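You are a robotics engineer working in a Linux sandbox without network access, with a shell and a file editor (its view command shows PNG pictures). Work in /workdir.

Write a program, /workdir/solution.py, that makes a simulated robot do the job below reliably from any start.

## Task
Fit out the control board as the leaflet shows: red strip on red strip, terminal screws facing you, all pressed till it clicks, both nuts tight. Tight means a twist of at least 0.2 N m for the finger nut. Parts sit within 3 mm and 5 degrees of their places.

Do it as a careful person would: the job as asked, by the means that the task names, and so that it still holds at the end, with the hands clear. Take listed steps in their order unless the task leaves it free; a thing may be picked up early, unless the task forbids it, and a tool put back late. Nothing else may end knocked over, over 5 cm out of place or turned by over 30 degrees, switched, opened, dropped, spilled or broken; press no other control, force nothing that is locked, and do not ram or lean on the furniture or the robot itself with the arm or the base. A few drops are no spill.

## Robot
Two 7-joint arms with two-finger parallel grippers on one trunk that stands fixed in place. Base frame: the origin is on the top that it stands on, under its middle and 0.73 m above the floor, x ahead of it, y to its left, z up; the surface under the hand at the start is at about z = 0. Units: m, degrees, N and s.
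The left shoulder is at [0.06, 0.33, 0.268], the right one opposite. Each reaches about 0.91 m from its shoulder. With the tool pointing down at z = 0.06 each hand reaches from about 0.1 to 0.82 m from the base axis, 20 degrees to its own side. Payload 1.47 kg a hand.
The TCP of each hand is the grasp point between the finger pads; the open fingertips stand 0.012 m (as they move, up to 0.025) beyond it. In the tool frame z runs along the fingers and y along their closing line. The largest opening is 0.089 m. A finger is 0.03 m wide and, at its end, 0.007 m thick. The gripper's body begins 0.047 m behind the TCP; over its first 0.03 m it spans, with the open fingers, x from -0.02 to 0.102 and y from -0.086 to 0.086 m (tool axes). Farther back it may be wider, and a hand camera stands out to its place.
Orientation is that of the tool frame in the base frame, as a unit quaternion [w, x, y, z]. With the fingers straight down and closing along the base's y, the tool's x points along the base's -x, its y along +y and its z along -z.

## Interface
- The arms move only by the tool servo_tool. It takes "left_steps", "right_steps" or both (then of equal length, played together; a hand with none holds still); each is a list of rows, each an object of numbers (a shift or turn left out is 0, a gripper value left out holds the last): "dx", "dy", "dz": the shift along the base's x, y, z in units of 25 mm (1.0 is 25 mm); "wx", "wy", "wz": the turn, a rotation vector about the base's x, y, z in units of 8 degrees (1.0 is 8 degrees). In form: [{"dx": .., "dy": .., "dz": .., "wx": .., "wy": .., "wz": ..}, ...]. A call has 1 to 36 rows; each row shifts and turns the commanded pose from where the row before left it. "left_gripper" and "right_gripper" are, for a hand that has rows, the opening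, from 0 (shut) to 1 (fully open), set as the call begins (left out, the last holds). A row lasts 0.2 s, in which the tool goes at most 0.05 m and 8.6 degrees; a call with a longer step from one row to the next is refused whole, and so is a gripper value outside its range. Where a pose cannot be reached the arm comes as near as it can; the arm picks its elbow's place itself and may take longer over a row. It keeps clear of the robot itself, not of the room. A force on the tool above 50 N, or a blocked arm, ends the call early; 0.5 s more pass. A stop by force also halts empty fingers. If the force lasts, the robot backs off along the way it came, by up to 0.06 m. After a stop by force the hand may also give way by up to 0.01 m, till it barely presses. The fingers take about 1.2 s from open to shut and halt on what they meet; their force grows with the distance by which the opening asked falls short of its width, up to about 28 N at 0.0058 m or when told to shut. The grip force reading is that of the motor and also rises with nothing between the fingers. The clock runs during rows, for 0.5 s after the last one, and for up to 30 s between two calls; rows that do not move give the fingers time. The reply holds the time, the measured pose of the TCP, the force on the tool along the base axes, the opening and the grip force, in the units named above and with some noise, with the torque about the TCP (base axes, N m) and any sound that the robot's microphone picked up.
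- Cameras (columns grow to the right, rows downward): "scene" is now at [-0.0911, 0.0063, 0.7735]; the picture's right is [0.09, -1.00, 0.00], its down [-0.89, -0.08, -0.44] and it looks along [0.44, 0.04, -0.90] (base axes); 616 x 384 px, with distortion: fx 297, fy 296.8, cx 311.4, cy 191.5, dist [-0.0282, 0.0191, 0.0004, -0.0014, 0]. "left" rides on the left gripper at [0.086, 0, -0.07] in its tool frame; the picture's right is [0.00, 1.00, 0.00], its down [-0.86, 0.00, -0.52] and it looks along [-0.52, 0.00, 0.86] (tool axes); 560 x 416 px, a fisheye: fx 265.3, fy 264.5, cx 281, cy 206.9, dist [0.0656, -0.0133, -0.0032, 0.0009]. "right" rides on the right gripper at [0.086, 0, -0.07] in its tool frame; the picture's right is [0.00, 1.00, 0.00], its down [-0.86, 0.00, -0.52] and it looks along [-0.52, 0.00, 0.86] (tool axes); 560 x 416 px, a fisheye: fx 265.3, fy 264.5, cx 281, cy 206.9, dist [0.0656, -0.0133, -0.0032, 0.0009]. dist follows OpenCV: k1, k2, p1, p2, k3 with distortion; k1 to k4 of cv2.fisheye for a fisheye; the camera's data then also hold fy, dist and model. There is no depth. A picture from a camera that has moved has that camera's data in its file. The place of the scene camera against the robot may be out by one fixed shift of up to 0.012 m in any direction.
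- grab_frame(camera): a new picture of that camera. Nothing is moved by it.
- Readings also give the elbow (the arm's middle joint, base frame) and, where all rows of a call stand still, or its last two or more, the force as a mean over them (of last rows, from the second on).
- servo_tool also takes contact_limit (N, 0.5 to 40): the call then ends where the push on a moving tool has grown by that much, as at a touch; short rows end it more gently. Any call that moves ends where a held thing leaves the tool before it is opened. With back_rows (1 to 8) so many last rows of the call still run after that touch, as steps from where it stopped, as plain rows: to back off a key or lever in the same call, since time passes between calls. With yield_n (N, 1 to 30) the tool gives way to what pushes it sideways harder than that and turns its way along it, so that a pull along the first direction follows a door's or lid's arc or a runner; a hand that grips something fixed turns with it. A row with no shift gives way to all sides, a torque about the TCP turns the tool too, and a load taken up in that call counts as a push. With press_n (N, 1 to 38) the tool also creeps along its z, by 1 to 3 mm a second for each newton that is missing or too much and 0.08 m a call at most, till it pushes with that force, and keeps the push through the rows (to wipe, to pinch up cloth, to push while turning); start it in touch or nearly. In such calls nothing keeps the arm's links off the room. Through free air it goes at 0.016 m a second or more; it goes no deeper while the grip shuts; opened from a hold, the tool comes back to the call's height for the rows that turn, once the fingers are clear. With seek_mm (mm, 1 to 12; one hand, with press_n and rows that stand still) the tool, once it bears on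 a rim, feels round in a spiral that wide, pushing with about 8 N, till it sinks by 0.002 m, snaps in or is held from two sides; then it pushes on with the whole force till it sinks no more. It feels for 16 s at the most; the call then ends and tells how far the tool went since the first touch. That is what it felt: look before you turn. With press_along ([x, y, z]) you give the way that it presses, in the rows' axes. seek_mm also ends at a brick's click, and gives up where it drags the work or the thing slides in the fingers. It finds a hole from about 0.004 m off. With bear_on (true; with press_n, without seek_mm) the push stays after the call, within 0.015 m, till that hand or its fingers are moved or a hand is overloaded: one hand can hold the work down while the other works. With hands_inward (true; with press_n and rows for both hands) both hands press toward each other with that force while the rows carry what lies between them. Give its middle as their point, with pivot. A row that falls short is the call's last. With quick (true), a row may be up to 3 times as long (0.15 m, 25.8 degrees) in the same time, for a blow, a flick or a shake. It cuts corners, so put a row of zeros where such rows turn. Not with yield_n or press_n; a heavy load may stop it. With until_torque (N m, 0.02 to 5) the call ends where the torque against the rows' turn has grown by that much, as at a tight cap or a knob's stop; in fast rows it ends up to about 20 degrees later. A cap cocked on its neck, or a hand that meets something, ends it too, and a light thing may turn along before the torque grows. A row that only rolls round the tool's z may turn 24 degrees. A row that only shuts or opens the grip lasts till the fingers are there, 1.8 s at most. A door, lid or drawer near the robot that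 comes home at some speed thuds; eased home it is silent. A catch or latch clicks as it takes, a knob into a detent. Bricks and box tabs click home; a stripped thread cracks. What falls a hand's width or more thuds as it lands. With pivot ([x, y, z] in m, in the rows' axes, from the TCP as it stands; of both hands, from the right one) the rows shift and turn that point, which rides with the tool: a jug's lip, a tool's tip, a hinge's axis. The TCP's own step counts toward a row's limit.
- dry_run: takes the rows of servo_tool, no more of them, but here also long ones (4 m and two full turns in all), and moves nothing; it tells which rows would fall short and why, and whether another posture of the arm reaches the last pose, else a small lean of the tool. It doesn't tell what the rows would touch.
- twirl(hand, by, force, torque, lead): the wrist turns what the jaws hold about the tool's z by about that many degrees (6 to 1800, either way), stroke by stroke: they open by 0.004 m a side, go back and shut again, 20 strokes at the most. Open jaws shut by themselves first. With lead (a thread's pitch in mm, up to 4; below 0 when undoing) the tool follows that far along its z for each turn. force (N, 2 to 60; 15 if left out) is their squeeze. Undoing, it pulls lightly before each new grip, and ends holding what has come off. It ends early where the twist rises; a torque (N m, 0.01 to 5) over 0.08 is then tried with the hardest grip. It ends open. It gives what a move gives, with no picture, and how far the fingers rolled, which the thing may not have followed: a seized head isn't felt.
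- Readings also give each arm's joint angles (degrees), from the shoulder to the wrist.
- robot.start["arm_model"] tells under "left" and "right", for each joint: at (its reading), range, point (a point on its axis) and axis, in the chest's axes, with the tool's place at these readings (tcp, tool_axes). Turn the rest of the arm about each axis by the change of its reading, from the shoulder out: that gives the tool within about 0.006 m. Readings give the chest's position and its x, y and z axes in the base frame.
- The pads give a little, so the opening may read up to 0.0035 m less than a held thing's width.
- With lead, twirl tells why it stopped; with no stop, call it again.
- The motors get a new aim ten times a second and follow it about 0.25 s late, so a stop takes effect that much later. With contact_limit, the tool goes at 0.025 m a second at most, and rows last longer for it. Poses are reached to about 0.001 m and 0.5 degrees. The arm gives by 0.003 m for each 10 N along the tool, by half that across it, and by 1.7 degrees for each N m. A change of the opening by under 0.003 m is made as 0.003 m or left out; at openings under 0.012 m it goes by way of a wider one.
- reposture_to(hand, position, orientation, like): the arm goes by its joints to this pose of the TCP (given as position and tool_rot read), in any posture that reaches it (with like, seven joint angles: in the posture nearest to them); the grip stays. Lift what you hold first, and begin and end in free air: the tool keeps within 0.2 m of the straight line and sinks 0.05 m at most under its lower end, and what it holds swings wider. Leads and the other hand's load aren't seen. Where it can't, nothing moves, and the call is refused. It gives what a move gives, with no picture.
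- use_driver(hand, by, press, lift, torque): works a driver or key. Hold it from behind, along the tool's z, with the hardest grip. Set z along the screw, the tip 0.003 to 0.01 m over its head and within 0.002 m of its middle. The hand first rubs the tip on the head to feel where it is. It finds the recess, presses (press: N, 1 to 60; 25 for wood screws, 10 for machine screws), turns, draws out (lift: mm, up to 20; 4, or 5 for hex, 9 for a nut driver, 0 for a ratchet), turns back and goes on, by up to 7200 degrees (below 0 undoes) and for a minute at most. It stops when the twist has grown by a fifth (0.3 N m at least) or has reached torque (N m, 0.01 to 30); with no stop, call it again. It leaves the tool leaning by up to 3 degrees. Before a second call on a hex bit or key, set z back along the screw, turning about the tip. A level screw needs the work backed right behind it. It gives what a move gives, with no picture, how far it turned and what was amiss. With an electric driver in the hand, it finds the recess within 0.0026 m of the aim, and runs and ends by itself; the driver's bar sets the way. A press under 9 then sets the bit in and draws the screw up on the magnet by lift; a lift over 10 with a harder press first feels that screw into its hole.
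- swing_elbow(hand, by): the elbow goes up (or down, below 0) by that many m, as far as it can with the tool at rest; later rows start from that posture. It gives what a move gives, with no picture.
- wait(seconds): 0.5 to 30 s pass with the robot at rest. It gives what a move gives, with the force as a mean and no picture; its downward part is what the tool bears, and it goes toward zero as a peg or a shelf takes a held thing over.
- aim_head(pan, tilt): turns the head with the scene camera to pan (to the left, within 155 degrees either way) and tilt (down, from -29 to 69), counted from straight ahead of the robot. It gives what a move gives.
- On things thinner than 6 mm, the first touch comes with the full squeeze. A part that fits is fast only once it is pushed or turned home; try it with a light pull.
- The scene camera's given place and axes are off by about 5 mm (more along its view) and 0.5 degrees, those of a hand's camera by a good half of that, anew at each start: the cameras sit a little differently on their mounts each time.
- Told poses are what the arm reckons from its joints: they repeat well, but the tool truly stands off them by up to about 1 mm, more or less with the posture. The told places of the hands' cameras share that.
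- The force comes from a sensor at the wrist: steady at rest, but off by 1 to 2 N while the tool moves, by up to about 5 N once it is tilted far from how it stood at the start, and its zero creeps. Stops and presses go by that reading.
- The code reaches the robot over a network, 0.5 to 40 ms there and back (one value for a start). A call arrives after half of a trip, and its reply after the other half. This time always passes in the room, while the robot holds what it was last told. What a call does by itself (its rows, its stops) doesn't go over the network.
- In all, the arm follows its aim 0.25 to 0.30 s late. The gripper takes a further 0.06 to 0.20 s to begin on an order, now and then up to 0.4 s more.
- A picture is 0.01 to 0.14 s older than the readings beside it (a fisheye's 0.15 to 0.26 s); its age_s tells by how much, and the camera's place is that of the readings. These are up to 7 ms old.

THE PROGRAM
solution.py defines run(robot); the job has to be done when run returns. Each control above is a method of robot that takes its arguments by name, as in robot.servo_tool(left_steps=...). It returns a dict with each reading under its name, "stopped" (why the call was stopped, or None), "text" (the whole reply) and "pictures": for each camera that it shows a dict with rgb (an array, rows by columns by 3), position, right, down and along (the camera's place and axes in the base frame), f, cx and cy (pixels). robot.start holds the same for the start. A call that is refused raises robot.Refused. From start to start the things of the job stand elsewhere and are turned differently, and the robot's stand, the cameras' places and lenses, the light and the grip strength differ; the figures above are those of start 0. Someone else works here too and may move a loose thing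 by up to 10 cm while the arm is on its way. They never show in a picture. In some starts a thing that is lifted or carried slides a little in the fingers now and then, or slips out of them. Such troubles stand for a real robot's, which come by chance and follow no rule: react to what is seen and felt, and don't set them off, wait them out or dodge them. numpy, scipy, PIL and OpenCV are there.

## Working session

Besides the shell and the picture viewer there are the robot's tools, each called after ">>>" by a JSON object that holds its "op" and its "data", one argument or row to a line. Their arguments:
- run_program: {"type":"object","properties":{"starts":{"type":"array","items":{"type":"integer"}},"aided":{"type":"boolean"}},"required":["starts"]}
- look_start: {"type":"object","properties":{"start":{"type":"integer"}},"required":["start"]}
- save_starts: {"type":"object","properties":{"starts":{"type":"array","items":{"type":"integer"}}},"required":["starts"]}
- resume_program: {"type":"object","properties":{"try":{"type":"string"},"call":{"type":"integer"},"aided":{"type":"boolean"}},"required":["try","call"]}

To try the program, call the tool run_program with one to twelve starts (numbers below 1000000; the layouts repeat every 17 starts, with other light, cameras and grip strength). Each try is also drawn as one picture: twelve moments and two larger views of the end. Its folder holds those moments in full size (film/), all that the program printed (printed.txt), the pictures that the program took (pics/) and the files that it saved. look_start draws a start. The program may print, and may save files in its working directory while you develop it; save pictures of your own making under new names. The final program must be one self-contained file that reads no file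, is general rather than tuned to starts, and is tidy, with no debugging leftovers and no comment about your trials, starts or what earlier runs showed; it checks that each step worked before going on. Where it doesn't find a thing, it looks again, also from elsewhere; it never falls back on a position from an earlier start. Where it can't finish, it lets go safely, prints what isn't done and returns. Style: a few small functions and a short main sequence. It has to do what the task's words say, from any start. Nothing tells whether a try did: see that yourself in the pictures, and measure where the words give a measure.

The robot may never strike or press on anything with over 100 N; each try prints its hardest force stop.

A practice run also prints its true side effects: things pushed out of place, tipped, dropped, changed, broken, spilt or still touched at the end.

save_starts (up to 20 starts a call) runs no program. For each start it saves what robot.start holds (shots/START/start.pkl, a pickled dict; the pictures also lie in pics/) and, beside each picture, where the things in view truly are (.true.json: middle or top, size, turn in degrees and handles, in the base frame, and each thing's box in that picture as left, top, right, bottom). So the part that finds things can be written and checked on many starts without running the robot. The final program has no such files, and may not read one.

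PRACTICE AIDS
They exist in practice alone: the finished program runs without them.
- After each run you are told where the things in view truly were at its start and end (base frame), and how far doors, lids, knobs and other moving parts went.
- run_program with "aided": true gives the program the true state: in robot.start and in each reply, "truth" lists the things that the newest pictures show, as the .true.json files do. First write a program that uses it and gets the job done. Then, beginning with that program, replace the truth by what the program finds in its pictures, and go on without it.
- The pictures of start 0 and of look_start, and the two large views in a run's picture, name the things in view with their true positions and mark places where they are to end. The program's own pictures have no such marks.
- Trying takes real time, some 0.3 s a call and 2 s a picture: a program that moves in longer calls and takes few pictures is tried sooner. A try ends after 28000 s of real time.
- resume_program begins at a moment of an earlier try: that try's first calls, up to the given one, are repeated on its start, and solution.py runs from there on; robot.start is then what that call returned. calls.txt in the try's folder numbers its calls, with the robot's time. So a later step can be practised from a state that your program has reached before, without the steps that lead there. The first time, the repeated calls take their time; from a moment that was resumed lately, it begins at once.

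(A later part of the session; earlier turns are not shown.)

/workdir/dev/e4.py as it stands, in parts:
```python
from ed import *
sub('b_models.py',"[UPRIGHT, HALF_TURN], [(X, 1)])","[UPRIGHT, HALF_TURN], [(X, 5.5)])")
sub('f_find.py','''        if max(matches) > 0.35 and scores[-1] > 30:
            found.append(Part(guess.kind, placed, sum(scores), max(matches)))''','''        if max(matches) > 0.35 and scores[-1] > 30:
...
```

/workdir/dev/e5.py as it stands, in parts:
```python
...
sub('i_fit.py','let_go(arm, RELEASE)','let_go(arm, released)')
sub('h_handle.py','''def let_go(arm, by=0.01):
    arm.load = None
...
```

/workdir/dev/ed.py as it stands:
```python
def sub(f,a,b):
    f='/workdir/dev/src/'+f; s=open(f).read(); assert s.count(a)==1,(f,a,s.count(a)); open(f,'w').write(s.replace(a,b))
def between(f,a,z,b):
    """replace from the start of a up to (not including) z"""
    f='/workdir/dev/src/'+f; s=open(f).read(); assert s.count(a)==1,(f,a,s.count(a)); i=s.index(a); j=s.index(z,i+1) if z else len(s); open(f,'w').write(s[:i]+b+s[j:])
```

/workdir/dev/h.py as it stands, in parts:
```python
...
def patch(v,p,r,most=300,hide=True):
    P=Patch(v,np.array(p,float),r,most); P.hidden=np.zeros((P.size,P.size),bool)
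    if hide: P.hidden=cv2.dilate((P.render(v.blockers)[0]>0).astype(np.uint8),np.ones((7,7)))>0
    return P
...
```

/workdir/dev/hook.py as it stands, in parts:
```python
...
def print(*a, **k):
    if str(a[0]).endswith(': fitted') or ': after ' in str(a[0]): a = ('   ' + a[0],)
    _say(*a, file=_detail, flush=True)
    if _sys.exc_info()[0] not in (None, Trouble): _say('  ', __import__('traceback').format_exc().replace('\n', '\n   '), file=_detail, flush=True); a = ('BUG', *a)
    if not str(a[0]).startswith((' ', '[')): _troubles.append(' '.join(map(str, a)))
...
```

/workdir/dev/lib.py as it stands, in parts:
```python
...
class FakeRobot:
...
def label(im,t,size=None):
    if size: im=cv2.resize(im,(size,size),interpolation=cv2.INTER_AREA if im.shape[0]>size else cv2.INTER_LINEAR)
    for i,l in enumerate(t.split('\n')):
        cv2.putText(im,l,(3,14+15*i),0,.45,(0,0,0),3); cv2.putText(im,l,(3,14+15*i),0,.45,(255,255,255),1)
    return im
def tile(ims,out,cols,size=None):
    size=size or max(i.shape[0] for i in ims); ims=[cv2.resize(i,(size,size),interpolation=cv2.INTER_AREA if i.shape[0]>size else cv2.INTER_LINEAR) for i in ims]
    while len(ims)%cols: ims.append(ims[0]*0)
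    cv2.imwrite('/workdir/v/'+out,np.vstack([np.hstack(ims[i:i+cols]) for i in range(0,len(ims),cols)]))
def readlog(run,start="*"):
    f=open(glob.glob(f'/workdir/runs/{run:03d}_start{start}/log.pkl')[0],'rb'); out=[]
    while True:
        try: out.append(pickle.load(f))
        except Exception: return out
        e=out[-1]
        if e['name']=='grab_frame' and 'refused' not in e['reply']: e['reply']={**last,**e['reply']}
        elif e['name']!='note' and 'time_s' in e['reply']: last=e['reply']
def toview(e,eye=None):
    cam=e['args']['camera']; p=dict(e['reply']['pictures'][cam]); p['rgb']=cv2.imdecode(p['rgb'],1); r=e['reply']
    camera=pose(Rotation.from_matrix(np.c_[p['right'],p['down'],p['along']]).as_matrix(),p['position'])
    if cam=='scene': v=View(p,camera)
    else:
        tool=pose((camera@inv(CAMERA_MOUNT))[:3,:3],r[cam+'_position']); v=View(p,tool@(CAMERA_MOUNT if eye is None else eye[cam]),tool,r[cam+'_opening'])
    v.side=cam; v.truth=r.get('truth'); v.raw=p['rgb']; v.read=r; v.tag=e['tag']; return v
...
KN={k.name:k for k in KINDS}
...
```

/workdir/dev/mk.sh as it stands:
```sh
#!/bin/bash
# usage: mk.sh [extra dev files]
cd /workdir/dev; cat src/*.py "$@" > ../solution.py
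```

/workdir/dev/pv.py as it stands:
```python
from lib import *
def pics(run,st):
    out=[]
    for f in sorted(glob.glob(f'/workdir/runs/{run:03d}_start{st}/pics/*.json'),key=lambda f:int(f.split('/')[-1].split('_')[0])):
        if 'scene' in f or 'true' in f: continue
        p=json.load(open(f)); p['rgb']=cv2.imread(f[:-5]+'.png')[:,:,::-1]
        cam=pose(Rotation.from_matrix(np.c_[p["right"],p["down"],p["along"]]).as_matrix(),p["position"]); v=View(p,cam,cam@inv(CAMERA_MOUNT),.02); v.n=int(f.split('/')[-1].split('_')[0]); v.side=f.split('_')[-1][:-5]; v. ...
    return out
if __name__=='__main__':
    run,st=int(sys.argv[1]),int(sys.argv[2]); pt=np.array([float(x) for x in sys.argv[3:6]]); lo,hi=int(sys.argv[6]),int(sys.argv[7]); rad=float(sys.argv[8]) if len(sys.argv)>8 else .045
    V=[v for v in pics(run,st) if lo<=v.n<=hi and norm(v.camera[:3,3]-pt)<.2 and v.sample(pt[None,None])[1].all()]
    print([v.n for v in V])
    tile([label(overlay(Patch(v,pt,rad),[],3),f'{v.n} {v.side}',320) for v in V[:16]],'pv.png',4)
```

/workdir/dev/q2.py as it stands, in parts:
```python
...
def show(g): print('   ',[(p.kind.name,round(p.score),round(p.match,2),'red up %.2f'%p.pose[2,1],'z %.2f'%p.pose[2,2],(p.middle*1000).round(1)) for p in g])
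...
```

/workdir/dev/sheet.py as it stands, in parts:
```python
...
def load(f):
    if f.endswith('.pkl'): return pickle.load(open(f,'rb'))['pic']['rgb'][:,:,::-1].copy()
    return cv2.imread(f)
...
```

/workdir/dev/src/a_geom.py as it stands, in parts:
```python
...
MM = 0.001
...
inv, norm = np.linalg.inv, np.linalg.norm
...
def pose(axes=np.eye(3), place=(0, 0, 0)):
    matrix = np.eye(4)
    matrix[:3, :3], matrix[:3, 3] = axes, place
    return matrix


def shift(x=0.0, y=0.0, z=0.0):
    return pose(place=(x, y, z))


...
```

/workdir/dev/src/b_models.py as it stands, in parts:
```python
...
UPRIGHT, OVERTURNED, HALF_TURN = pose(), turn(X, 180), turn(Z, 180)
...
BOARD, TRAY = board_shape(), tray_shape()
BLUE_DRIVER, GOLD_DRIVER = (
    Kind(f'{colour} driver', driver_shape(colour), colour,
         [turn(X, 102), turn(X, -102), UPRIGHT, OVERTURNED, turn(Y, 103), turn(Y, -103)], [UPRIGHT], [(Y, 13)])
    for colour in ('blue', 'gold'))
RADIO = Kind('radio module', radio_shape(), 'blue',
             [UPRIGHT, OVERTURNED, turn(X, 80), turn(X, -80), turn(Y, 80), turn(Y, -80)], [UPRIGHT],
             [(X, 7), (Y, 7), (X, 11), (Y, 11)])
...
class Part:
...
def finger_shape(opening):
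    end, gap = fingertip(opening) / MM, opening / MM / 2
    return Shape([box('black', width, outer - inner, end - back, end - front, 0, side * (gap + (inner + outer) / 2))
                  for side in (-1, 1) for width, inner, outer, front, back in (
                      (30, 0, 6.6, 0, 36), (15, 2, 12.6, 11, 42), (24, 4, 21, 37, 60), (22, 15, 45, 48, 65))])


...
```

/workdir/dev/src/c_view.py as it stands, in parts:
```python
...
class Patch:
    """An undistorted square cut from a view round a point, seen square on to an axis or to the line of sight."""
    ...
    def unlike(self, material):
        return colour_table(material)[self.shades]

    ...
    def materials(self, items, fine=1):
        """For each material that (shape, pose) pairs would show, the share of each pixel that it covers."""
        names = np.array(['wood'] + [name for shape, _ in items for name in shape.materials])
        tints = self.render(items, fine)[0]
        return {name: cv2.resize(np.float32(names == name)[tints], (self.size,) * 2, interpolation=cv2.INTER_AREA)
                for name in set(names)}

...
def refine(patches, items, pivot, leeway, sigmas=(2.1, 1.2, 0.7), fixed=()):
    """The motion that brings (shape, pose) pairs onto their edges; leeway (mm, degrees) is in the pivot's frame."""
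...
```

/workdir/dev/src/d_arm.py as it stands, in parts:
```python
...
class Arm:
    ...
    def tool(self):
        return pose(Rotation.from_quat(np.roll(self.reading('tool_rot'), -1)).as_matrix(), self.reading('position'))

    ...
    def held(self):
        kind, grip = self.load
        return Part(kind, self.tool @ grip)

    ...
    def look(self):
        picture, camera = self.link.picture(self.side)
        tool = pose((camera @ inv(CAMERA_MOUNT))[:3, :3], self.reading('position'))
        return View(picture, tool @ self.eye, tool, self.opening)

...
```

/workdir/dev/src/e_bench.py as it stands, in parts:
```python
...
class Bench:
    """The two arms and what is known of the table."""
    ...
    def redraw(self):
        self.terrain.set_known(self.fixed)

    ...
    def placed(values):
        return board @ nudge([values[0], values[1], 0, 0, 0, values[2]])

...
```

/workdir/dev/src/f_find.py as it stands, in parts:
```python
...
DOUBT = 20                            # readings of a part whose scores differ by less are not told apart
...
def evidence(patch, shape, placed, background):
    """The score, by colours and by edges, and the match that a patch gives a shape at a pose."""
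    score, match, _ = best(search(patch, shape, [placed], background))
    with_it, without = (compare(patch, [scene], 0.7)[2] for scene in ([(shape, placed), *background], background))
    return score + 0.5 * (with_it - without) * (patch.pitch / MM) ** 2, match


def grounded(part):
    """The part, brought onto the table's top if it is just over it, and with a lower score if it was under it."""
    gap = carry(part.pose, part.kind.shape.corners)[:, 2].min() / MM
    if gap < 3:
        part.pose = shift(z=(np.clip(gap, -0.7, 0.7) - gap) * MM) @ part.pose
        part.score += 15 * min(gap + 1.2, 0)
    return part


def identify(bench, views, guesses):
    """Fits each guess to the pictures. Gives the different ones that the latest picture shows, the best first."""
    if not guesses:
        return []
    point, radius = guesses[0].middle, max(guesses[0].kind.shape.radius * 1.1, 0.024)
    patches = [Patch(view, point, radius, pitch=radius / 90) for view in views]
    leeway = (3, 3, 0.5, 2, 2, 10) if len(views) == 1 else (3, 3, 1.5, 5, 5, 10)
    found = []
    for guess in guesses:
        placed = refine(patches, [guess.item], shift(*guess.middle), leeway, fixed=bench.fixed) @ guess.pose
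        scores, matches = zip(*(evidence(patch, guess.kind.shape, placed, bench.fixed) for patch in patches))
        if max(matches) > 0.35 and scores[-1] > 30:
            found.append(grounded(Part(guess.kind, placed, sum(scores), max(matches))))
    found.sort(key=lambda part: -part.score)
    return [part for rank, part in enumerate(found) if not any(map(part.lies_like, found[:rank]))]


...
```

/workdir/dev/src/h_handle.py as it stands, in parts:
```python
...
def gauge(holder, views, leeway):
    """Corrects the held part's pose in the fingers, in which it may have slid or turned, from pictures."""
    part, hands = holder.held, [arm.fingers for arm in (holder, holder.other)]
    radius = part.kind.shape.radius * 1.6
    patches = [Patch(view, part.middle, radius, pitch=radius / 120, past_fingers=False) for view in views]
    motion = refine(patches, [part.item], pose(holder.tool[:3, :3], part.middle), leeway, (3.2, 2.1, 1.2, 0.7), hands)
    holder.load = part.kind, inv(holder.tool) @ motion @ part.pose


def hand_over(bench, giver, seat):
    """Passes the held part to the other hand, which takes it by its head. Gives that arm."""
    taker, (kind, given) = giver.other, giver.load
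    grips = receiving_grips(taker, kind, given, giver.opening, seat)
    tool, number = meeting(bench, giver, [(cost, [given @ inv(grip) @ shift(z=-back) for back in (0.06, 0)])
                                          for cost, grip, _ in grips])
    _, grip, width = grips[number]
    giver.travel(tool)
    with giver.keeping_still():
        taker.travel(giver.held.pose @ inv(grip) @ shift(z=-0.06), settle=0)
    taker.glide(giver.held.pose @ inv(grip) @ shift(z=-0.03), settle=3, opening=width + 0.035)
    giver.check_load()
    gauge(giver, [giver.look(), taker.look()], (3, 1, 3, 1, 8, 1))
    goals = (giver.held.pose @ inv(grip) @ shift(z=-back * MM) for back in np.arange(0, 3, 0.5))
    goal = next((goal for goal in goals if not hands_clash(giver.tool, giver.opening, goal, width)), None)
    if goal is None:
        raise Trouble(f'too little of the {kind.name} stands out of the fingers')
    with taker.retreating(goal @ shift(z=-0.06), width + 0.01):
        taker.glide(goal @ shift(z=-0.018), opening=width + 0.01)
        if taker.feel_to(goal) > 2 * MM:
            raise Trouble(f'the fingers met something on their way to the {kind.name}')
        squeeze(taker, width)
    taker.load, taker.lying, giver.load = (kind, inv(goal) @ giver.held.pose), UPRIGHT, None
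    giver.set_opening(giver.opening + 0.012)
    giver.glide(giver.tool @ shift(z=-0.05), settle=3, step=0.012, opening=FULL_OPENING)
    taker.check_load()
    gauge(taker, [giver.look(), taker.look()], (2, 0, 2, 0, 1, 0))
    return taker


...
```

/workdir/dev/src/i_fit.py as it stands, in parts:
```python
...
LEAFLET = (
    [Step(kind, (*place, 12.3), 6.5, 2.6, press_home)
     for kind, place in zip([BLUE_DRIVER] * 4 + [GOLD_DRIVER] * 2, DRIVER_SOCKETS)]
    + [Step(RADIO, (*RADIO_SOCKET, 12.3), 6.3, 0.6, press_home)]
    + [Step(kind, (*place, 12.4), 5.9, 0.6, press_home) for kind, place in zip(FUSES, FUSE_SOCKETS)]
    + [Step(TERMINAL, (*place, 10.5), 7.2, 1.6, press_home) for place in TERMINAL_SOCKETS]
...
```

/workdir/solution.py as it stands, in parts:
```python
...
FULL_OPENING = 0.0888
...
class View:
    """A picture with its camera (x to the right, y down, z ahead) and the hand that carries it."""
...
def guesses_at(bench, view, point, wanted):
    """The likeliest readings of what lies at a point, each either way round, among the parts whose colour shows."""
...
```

```bash
cd /workdir/dev; export OMP_NUM_THREADS=1 OPENBLAS_NUM_THREADS=1; sed -n 90,140p hook.py | cut -c1-220; cat > q3.py <<'E'
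from lib import *
MOD=(BLUE_DRIVER,GOLD_DRIVER,RADIO)
def vote(patch,shape,placed,background):
    red,turned=(patch.materials([(shape,placed@way),*background],2).get('red',0) for way in(UPRIGHT,HALF_TURN))
    return ((red-turned)*(patch.unlike('black')-patch.unlike('red'))*patch.usable).sum()*(patch.pitch/MM)**2
if __name__=='__main__':
  for st in sys.argv[1:]:
    log=readlog(34,st); eye=[e for e in log if e['name']=='note' and e['what']=='prepared'][0]['data']['eyes']
    for i,e in enumerate(log):
        if e['name']=='note' and e['what']=='gauge' and KN[e['data']['kind']] in MOD:
            d=e['data']; kind=KN[d['kind']]; V=[toview(x,eye) for x in log[i-2:i]]; hands=[(finger_shape(round(o,4)),t) for t,o in d['hands']]
            second=any(x.get('what')=='gauge' for x in log[i-9:i]); tool=d['hands'][0][0]; part=Part(kind,tool@d['grip']); r=kind.shape.radius*1.6
            P=[Patch(v,part.middle,r,pitch=r/120,past_fingers=False) for v in V]
            m=refine(P,[part.item],pose(tool[:3,:3],part.middle),(2,0,2,0,1,0) if second else (3,1,3,1,8,1),(3.2,2.1,1.2,.7),hands)
            print(st,e['n'],kind.name[:5],'second' if second else 'first ',[round(vote(p,kind.shape,m@part.pose,hands)) for p in P],flush=True)
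E
(timeout 150 python q3.py 127 128 129 130 > /tmp/a.txt 2>&1 &  timeout 150 python q3.py 131 133 134 135 > /tmp/b.txt 2>&1; wait); cat /tmp/a.txt /tmp/b.txt | awk '{printf "%s%s", $0, (NR%2? "   |   ":"\n")}'
```

```text
    print('   study', bench.link.robot.n, kind.name, (point / MM).round(), 'views', len(views), [(p.kind.name[:6], round(p.score), round(float(p.match), 2)) for p in g[:3]])
    return views, g
_drag = drag
def drag(bench, arm, hold, part):
    print('   drag', bench.link.robot.n, part.kind.name, (part.middle / MM).round(), arm.side)
    return _drag(bench, arm, hold, part)
def _wrap(name, before=None, after=None):
    f = globals()[name]
    def g(*a, **k):
        ctx = before(*a, **k) if before else None; out = ok = None
        try: out = f(*a, **k); ok = True; return out
        finally:
            if after: after(ctx, ok, out, *a, **k)
    globals()[name] = g
def _st(arm, seat):
    d = (arm.held.pose - seat)[:3, 3] / MM
    return f'{d.round(1)} tool{(arm.tool[:3, :2].T @ d).round(1)} F{arm.reading("ft_force").round(0)} o{arm.opening / MM:.1f}'
_wrap('enter', lambda arm, *a: arm.link.robot.n, lambda n, ok, out, arm, seat, *a: print('   enter', n, arm.side, 'ok' if ok else 'FAIL', 'pecks', (arm.link.robot.n - n + 1) // 3, _st(arm, seat), flush=True))
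def _fin(n, ok, out, arm, seat): print('   finish', n, 'ok' if ok else 'FAIL', 'calls', arm.link.robot.n - n, arm.load and _st(arm, seat), flush=True)
for _n in ('press_home', 'slide_home', 'screw_home'):
    _old = globals()[_n]; _wrap(_n, lambda arm, *a: arm.link.robot.n, _fin)
    for _s in LEAFLET:
        if _s.finish is _old: _s.finish = globals()[_n]
_last = {}
def _keep(ctx, ok, out, *a, **k): _last['search'] = out and out[:2]
_wrap('best', None, _keep)
def _tb(b, ok, out, bench, arm, point):
    rec = bench.link.robot; rec.note('board', pose=bench.board, side=arm.side, load=arm.load and (arm.load[0].name, arm.load[1]), eye=arm.eye)
    at = pose(b[:3, :3], point); print('   track', rec.n, offset(at, bench.board @ inv(b) @ at)[[0, 1, 5]].round(1), 'match', round(_last['search'][1], 2), flush=True)
_wrap('track_board', lambda bench, *a: bench.board, _tb)
def _cp(bench, task, step=None): step and checkpoint(bench, f's{next(i for i, s in enumerate(LEAFLET) if s is step)}')
_wrap('persist', _cp)
def _prep(ctx, ok, out, bench): bench.link.robot.note('prepared', board=bench.board, eyes={a.side: a.eye for a in bench.arms})
_wrap('prepare', None, _prep)
_run = run
def run(robot):
    robot = Recorder(robot)
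    try: _run(robot)
    finally:
        _say(len(_troubles), 'troubles;', _troubles and _troubles[-1][:150], 'calls', robot.n, 'real', round(_tm.time() - robot.t0), 'cpu', round(_tm.process_time()), 'MB', __import__('resource').getrusage(0).ru_maxrss /
        print('[END] calls', robot.n, 'real', round(_tm.time() - robot.t0), 'cpu', round(_tm.process_time()))
127 118 blue  first  [53, 18]   |   127 125 blue  second [41, 0]
127 238 blue  first  [8, 14]   |   127 276 blue  first  [47, 22]
127 283 blue  second [69, 0]   |   127 320 blue  first  [47, 16]
127 327 blue  second [77, -1]   |   127 363 blue  first  [11, 29]
127 370 blue  second [51, 3]   |   127 414 gold  first  [14, 21]
127 421 gold  second [70, 0]   |   127 470 gold  first  [53, 19]
127 477 gold  second [40, 0]   |   127 640 radio first  [2, 47]
127 730 radio first  [16, 34]   |   127 785 radio first  [8, 47]
127 822 radio first  [4, 31]   |   127 860 radio first  [10, 36]
127 867 radio second [23, 30]   |   128 110 blue  first  [63, 25]
128 117 blue  second [87, -3]   |   128 181 blue  first  [25, 26]
128 188 blue  second [73, 7]   |   128 228 blue  first  [55, 41]
128 235 blue  second [49, 2]   |   128 303 blue  first  [53, 24]
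128 310 blue  second [47, 3]   |   128 353 blue  first  [18, 16]
128 360 blue  second [8, 1]   |   128 438 blue  first  [14, 33]
128 445 blue  second [73, 3]   |   128 491 gold  first  [35, 30]
128 498 gold  second [47, 6]   |   128 538 gold  first  [17, 26]
128 545 gold  second [68, 2]   |   128 656 radio first  [14, 25]
128 663 radio second [35, 26]   |   128 719 radio first  [11, 39]
128 828 radio first  [14, 43]   |   128 883 radio first  [60, 30]
128 970 radio first  [69, 32]   |   128 1018 radio first  [70, 38]
128 1136 radio first  [10, 45]   |   128 1143 radio second [11, 38]
129 135 blue  first  [38, 20]   |   129 142 blue  second [70, 0]
129 185 blue  first  [23, 24]   |   129 192 blue  second [66, 0]
129 269 blue  first  [55, 22]   |   129 276 blue  second [66, 0]
129 364 blue  first  [28, 38]   |   129 371 blue  second [60, 0]
129 543 gold  first  [39, 10]   |   129 550 gold  second [29, 0]
129 604 gold  first  [18, 10]   |   129 611 gold  second [40, 0]
130 89 blue  first  [45, 15]   |   130 96 blue  second [83, -1]
130 166 blue  first  [44, 24]   |   130 174 blue  second [48, 0]
130 213 blue  first  [8, 17]   |   130 220 blue  second [62, 0]
130 260 blue  first  [49, 10]   |   130 267 blue  second [79, -3]
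130 302 gold  first  [45, 23]   |   130 309 gold  second [87, 0]
130 417 gold  first  [7, 28]   |   130 424 gold  second [76, 1]
131 97 blue  first  [29, 30]   |   131 104 blue  second [84, 1]
131 180 blue  first  [56, 25]   |   131 187 blue  second [45, 0]
131 250 blue  first  [22, 32]   |   131 257 blue  second [69, -1]
131 377 blue  first  [60, 27]   |   131 384 blue  second [49, 0]
131 442 gold  first  [46, 12]   |   131 449 gold  second [24, 1]
131 490 gold  first  [47, 15]   |   131 497 gold  second [77, -2]
133 120 blue  first  [47, 13]   |   133 127 blue  second [46, 3]
133 215 blue  first  [46, 15]   |   133 222 blue  second [45, -2]
133 282 blue  first  [28, 15]   |   133 289 blue  second [49, 0]
133 333 blue  first  [15, 33]   |   133 340 blue  second [61, 0]
133 390 gold  first  [40, 22]   |   133 397 gold  second [39, -1]
133 450 gold  first  [16, 17]   |   133 457 gold  second [63, 0]
134 121 blue  first  [58, 28]   |   134 128 blue  second [51, -1]
134 209 blue  first  [44, 22]   |   134 216 blue  second [74, 1]
134 261 blue  first  [47, 26]   |   134 337 blue  first  [57, 21]
134 344 blue  second [55, 1]   |   134 378 blue  first  [37, 24]
134 385 blue  second [73, 0]   |   134 471 blue  first  [46, 28]
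134 478 blue  second [40, -1]   |   134 519 gold  first  [60, 19]
134 526 gold  second [60, 0]   |   134 565 gold  first  [46, 26]
134 572 gold  second [36, 1]   |   135 94 blue  first  [58, 16]
135 101 blue  second [58, 1]   |   135 141 blue  first  [56, 22]
135 148 blue  second [33, 2]   |   135 189 blue  first  [48, 28]
135 196 blue  second [35, 1]   |   135 295 blue  first  [52, 24]
135 302 blue  second [39, 3]   |   135 346 gold  first  [35, 26]
135 353 gold  second [80, 0]   |   135 427 gold  first  [53, 33]
135 434 gold  second [37, 0]   |   
```

```bash
cd /workdir/dev; export OMP_NUM_THREADS=1 OPENBLAS_NUM_THREADS=1
PYTHONPATH=. python - <<'E'
from ed import *
sub('b_models.py', '''BLUE_DRIVER, GOLD_DRIVER = (
''', '''DRIVERS = BLUE_DRIVER, GOLD_DRIVER = tuple(
''')
sub('f_find.py', '''def grounded(part):
''', '''def polarity(patches, shape, placed, background):
    """By how much (mm2) the colours speak for a red strip where a pose has it, rather than half a turn from there."""
    margin = 0
    for patch in patches:
        red, turned = (patch.materials([(shape, placed @ way), *background], 2).get('red', 0)
                       for way in (UPRIGHT, HALF_TURN))
        redness = (patch.unlike('black') - patch.unlike('red')) * patch.usable
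        margin += ((red - turned) * redness).sum() * (patch.pitch / MM) ** 2
    return margin


def grounded(part):
''')
sub('f_find.py', '''        placed = refine(patches, [guess.item], shift(*guess.middle), leeway, fixed=bench.fixed) @ guess.pose
        scores, matches = zip(*(evidence(patch, guess.kind.shape, placed, bench.fixed) for patch in patches))
        if max(matches) > 0.35 and scores[-1] > 30:
            found.append(grounded(Part(guess.kind, placed, sum(scores), max(matches))))
''', '''        kind, shape = guess.kind, guess.kind.shape
        placed = refine(patches, [guess.item], shift(*guess.middle), leeway, fixed=bench.fixed) @ guess.pose
        margin = polarity(patches, shape, placed, bench.fixed) if kind in DRIVERS else 0
        placed = placed @ HALF_TURN if margin < 0 else placed
        scores, matches = zip(*(evidence(patch, shape, placed, bench.fixed) for patch in patches))
        if max(matches) > 0.35 and scores[-1] > 30:
            found.append(part := grounded(Part(kind, placed, sum(scores), max(matches))))
            if kind in DRIVERS:  # the same outline either way round: only the strips' colours tell the two apart
                found.append(Part(kind, part.pose @ HALF_TURN, part.score - abs(margin), part.match))
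''')
sub('h_handle.py', '''    """Corrects the held part's pose in the fingers, in which it may have slid or turned, from pictures."""
''', '''    """Corrects the held part's pose in the fingers, in which it may have slid or turned, from pictures. Tells how
    well they bear out the side of its red strip."""
''')
sub('h_handle.py', '''    holder.load = part.kind, inv(holder.tool) @ motion @ part.pose
''', '''    holder.load = part.kind, inv(holder.tool) @ motion @ part.pose
    return polarity(patches, *holder.held.item, hands)
''')
sub('h_handle.py', '''    gauge(giver, [giver.look(), taker.look()], (3, 1, 3, 1, 8, 1))
''', '''    margin = gauge(giver, [giver.look(), taker.look()], (3, 1, 3, 1, 8, 1))
''')
sub('h_handle.py', '''    gauge(taker, [giver.look(), taker.look()], (2, 0, 2, 0, 1, 0))
''', '''    margin += gauge(taker, [giver.look(), taker.look()], (2, 0, 2, 0, 1, 0))
    if margin < -DOUBT / 2:  # the red strip is on the other side
        taker.load = kind, taker.load[1] @ HALF_TURN
''')
E
awk 'length>120' src/*.py; (python q2.py 121 > /tmp/a.txt 2>&1 &  python q2.py 122 > /tmp/b.txt 2>&1; wait); cut -c1-420 /tmp/a.txt; echo; cut -c1-420 /tmp/b.txt
cat > fliptest.py <<'E'

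# ======== flip test
_pol, _ident = polarity, identify
def identify(*a):
    global polarity
    polarity = lambda *b: -_pol(*b)
    try: return _ident(*a)
    finally: polarity = _pol
_gauge = gauge
def gauge(*a):
    m = _gauge(*a); print('margin', round(m)); return m
del LEAFLET[3:]
E
./mk.sh fliptest.py
```

```text
    [('blue driver', 177, 0.0, 'red up -0.98', 'z -0.21', array([420.3, -18.6,   7.3])), ('blue driver', 125, 0.0, 'red up 0.00', 'z -0.22', array([422.4, -19.8,   9.6])), ('blue driver', 124, 0.0, 'red up 0.00', 'z -0.22', array([422.4, -19.8,   9.6])), ('blue driver', 117, 0.0, 'red up 0.98', 'z -0.21', array([419.9, -19.3,   7.3])), ('blue driver', 69, 0.0, 'red up 0.00', 'z 1.00', array([415. , -21.2,  11.5])), (
    [('blue driver', 374, np.float32(0.58), 'red up -0.98', 'z -0.22', array([420. , -18.9,   7.1])), ('blue driver', 317, np.float32(0.58), 'red up 0.98', 'z -0.22', array([420. , -18.9,   7.1])), ('blue driver', 153, np.float32(0.4), 'red up 0.06', 'z -0.23', array([421.9, -19.5,   9.5])), ('blue driver', 151, np.float32(0.4), 'red up -0.06', 'z -0.23', array([421.9, -19.5,   9.5]))]
    [('blue driver', 0, 0.0, 'red up -0.95', 'z 0.00', array([420.8, -17.9,   8.4])), ('blue driver', 0, 0.0, 'red up -0.21', 'z 0.00', array([421.2, -19.4,   6.6])), ('blue driver', 0, 0.0, 'red up -0.99', 'z 0.00', array([420.5, -18.4,   8.2])), ('blue driver', 0, 0.0, 'red up -0.95', 'z 0.00', array([420.7, -19.4,   7.2])), ('blue driver', 0, 0.0, 'red up -0.99', 'z 0.00', array([420.2, -19.7,   8.2])), ('blue dri
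    [('blue driver', 632, np.float32(0.59), 'red up -0.98', 'z -0.21', array([420.4, -19. ,   7.4])), ('blue driver', 540, np.float32(0.59), 'red up 0.98', 'z -0.21', array([420.4, -19. ,   7.4])), ('blue driver', 406, np.float32(0.59), 'red up 0.18', 'z 0.01', array([421.7, -18.1,  10.6])), ('blue driver', 405, np.float32(0.59), 'red up -0.18', 'z 0.01', array([421.7, -18.1,  10.6]))]
    [('blue driver', 1061, np.float32(0.68), 'red up -0.99', 'z -0.16', array([421.5, -19.1,   8. ])), ('blue driver', 898, np.float32(0.68), 'red up 0.99', 'z -0.16', array([421.5, -19.1,   8. ])), ('blue driver', 584, np.float32(0.58), 'red up -0.15', 'z 0.02', array([421.5, -18.2,  10.5])), ('blue driver', 581, np.float32(0.58), 'red up 0.15', 'z 0.02', array([421.5, -18.2,  10.5]))]
    [('blue driver', 1039, np.float32(0.68), 'red up -0.99', 'z -0.16', array([421.7, -19.1,   8.1])), ('blue driver', 881, np.float32(0.68), 'red up 0.99', 'z -0.16', array([421.7, -19.1,   8.1])), ('blue driver', 579, np.float32(0.57), 'red up -0.15', 'z 0.02', array([421.6, -18.3,  10.5])), ('blue driver', 576, np.float32(0.57), 'red up 0.15', 'z 0.02', array([421.6, -18.3,  10.5]))]

[ 0.386 -0.361  0.007]
    [('gold driver', 234, 0.0, 'red up -0.98', 'z -0.21', array([ 385.5, -360.9,    7.3])), ('gold driver', 192, 0.0, 'red up 0.00', 'z -0.22', array([ 387.2, -360.1,    9.6])), ('gold driver', 189, 0.0, 'red up 0.98', 'z -0.21', array([ 385.5, -360.9,    7.3])), ('gold driver', 188, 0.0, 'red up 0.00', 'z -0.22', array([ 387.2, -360.1,    9.6])), ('20 A fuse', 178, 0.0, 'red up 1.00', 'z 0.03', array([ 386.4, -360.9
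    [('gold driver', 537, np.float32(0.62), 'red up -0.98', 'z -0.19', array([ 385.7, -360.4,    7.2])), ('gold driver', 508, np.float32(0.62), 'red up 0.98', 'z -0.19', array([ 385.7, -360.4,    7.2])), ('gold driver', 255, np.float32(0.49), 'red up -0.00', 'z -0.26', array([ 388.2, -360.1,    9.6])), ('gold driver', 254, np.float32(0.49), 'red up 0.00', 'z -0.26', array([ 388.2, -360.1,    9.6])), ('20 A fuse', 226
    [('gold driver', 814, np.float32(0.62), 'red up -0.98', 'z -0.18', array([ 385.7, -360.2,    7. ])), ('gold driver', 757, np.float32(0.62), 'red up 0.98', 'z -0.18', array([ 385.7, -360.2,    7. ])), ('gold driver', 335, np.float32(0.49), 'red up 0.01', 'z -0.26', array([ 388.2, -360.3,    9.4])), ('gold driver', 334, np.float32(0.49), 'red up -0.01', 'z -0.26', array([ 388.2, -360.3,    9.4]))]
    [('gold driver', 897, np.float32(0.66), 'red up -0.98', 'z -0.18', array([ 385.7, -360.2,    7. ])), ('gold driver', 838, np.float32(0.66), 'red up 0.98', 'z -0.18', array([ 385.7, -360.2,    7. ])), ('gold driver', 413, np.float32(0.54), 'red up 0.05', 'z -0.28', array([ 387.9, -360.3,    9.5])), ('gold driver', 412, np.float32(0.54), 'red up -0.05', 'z -0.28', array([ 387.9, -360.3,    9.5]))]
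```

>>> {"op": "resume_program", "data": {
  "try": "035_start121",
  "call": 1
}}

```text
start 121: the program ran to its end; ended at 562 s after 307 calls; force stops 0; side effects: none; picture: runs/036_start121/film.png
truly, at the start (base frame, m): bridge pillar middle [0.186, 0.311, 0.013], turned 124.0 degrees; bridge pillar middle [0.215, -0.042, 0.013], turned -108.0 degrees; fan bridge middle [0.373, 0.216, 0.007], turned -2.0 degrees; blue motor driver middle [0.29, -0.137, 0.007], turned -38.0 degrees; blue motor driver middle [0.421, -0.019, 0.007], turned -168.0 degrees; blue motor driver middle [0.24, -0.358, 0.007], turned 176.0 degrees; blue motor driver middle [0.11, 0.032, 0.007], turned 3.0 degrees; gold motor driver middle [0.426, -0.323, 0.007], turned 139.0 degrees; gold motor driver middle [0.175, -0.177, 0.007], turned 156.0 degrees; radio module middle [0.441, 0.29, 0.007], turned -88.0 degrees; ten amp fuse middle [0.19, -0.228, 0.002], turned -167.0 degrees; fifteen amp fuse middle [0.266, -0.247, 0.002], turned -51.0 degrees; twenty amp fuse middle [0.469, 0.04, 0.002], turned -28.0 degrees; terminal block middle [0.34, 0.137, 0.006], turned -7.0 degrees; terminal block middle [0.153, -0.248, 0.006], turned -31.0 degrees; terminal block middle [0.228, 0.048, 0.006], turned 2.0 degrees
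truly, at the end (base frame, m): bridge pillar middle [0.186, 0.311, 0.013], turned 124.0 degrees; bridge pillar middle [0.215, -0.042, 0.013], turned -108.0 degrees; fan bridge middle [0.373, 0.216, 0.007], turned -2.0 degrees; blue motor driver middle [0.374, 0.034, 0.024], turned 90.0 degrees; blue motor driver middle [0.374, 0.09, 0.024], turned -90.0 degrees; blue motor driver middle [0.24, -0.358, 0.007], turned 176.0 degrees; blue motor driver middle [0.374, 0.062, 0.024], turned -90.0 degrees; gold motor driver middle [0.426, -0.323, 0.007], turned 139.0 degrees; gold motor driver middle [0.175, -0.177, 0.007], turned 156.0 degrees; radio module middle [0.441, 0.29, 0.007], turned -88.0 degrees; ten amp fuse middle [0.19, -0.228, 0.002], turned -167.0 degrees; fifteen amp fuse middle [0.266, -0.247, 0.002], turned -51.0 degrees; twenty amp fuse middle [0.469, 0.04, 0.002], turned -28.0 degrees; terminal block middle [0.34, 0.137, 0.006], turned -7.0 degrees; terminal block middle [0.153, -0.248, 0.006], turned -31.0 degrees; terminal block middle [0.228, 0.048, 0.006], turned 2.0 degrees
margin -73
margin -52
blue driver: fitted
margin -66
margin -43
blue driver: fitted
margin -53
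margin -32
blue driver: the blue driver does not click home
blue driver: fitted
```

```bash
cd /workdir/dev; export OMP_NUM_THREADS=1 OPENBLAS_NUM_THREADS=1; ./mk.sh; ls ../runs/036_start121/pics | grep png | awk -F_ '$1>=225' | sort -n | tr '\n' ' '; cat > q4.py <<'E'
from q2 import *
import pv
eye,B=pickle.load(open('/workdir/v/eye35_121.pkl','rb'))
b=Bench(FakeRobot(pickle.load(open('/workdir/shots/0/start.pkl','rb')))); b.board=B; b.fitted=[(BOARD,pose())]+[(s.kind.shape,s.socket) for s in LEAFLET[:2]]; b.redraw()
V=[v for v in pv.pics(36,121) if v.n>=225]
tile([label(cv2.resize(v.raw[60:360,130:430,::-1].copy(),(300,300)),f'{v.n} {v.side}') for v in V[:16]],'q1.png',4)
E
python q4.py
```

```text
258_right.png 263_right.png 267_right.png 280_right.png 281_left.png 287_right.png 288_left.png 292_left.png 311_left.png 318_right.png 322_right.png 328_left.png 337_left.png 
```

View /workdir/v/q1.png

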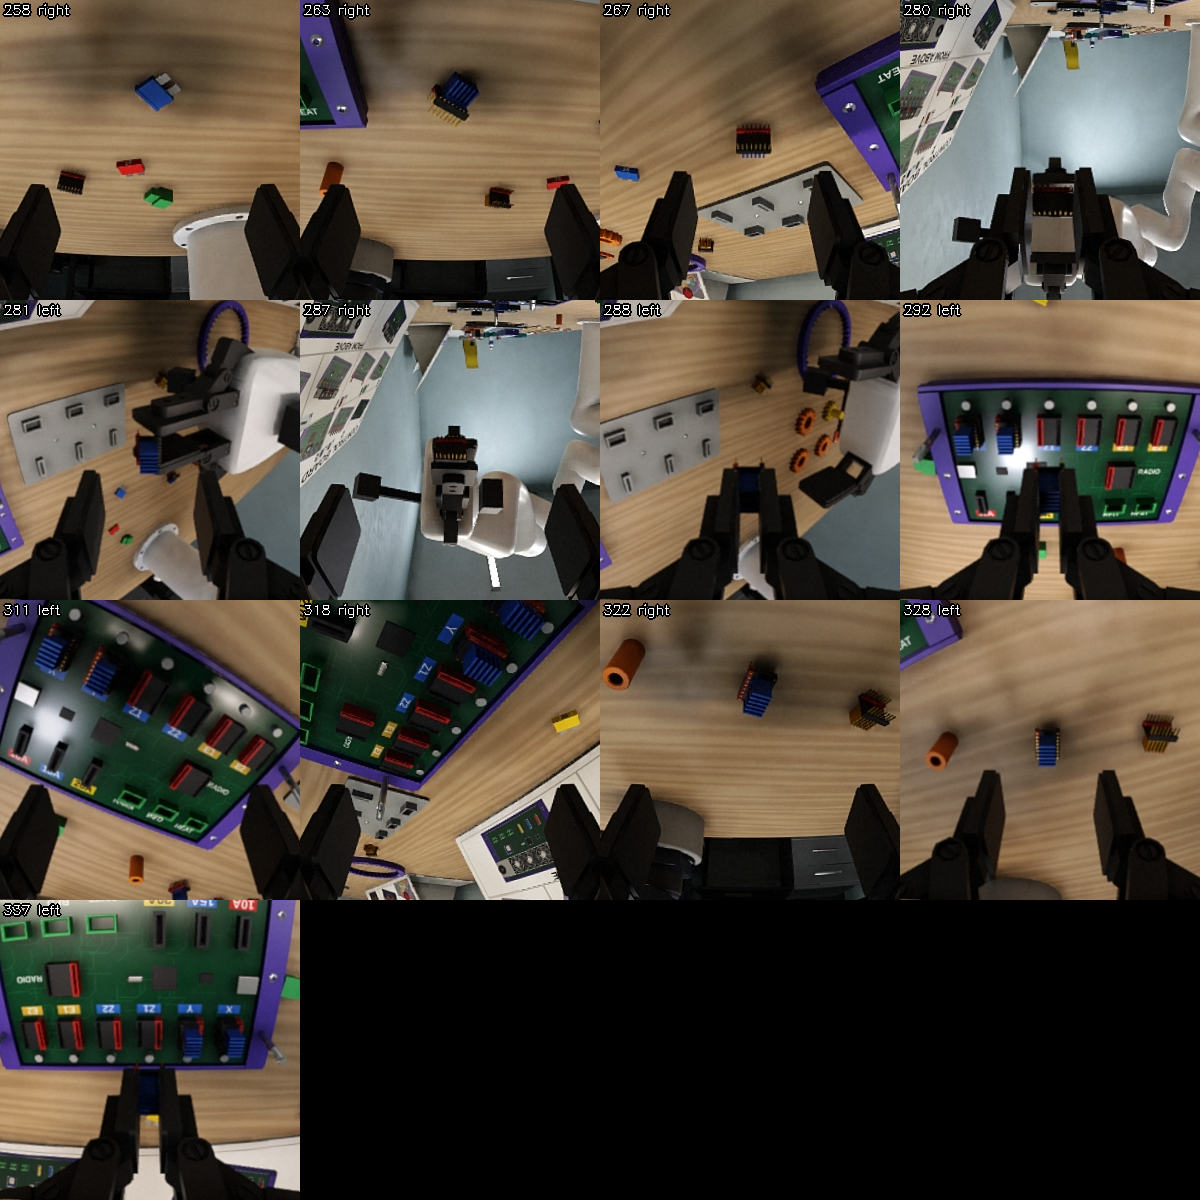

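```bash
cd /workdir/dev; export OMP_NUM_THREADS=1 OPENBLAS_NUM_THREADS=1; cat >> q4.py <<'E'
def view(n,op=FULL_OPENING):
    v=[v for v in V if v.n==n][0]; return View(v.p,v.tool@eye[v.side],v.tool,op)
v=view(322); d=v.camera[:3,:3]@np.array([(288-281)/265,(150-207)/265,1]); pt=v.camera[:3,3]+d*(.011-v.camera[2,3])/d[2]
g=identify(b,[v],guesses_at(b,v,pt,BLUE_DRIVER)); show(g[:3]); print('red strip towards picture right:',g[0].pose[:3,1]@v.camera[:3,0])
w=view(328,.045); g=identify(b,[v,w],g[:3]); show(g[:3]); print('red strip towards picture right:',g[0].pose[:3,1]@v.camera[:3,0])
E
python q4.py; ./mk.sh; python -m py_compile ../solution.py && echo compiled; tail -22 ../solution.py; cp -r src old/src_run37; cp ../solution.py old/solution_run37.py
```

```text
    [('blue driver', 390, np.float32(0.64), 'red up 0.01', 'z 1.00', array([ 193.4, -108. ,   11.4])), ('blue driver', 355, np.float32(0.64), 'red up -0.01', 'z 1.00', array([ 193.4, -108. ,   11.4])), ('radio module', 140, np.float32(0.44), 'red up 0.00', 'z -1.00', array([ 181. , -107.4,    7. ]))]
red strip towards picture right: -0.9419520822386948
    [('blue driver', 650, np.float32(0.65), 'red up -0.01', 'z 1.00', array([ 194.2, -108. ,   12.4])), ('blue driver', 605, np.float32(0.65), 'red up 0.01', 'z 1.00', array([ 194.2, -108. ,   12.4]))]
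red strip towards picture right: -0.9468723319161031
compiled

def withdraw(bench):
    """Parks both hands clear of the work."""
    for arm in bench.arms * 2:
        try:
            arm.park()
        except Trouble:
            arm.break_free()


def run(robot):
    bench, steps = Bench(robot), list(LEAFLET)
    try:
        persist(bench, lambda: prepare(bench))
        while steps:
            persist(bench, lambda: fit_part(bench, steps[0]), steps[0])
            print(f'{steps.pop(0).kind.name}: fitted')
    except Trouble as trouble:
        print(f'Stopped: {trouble}. Not fitted: {", ".join(step.kind.name for step in steps)}.')
        with contextlib.suppress(Trouble):
            empty_hands(bench, None)
    withdraw(bench)
```

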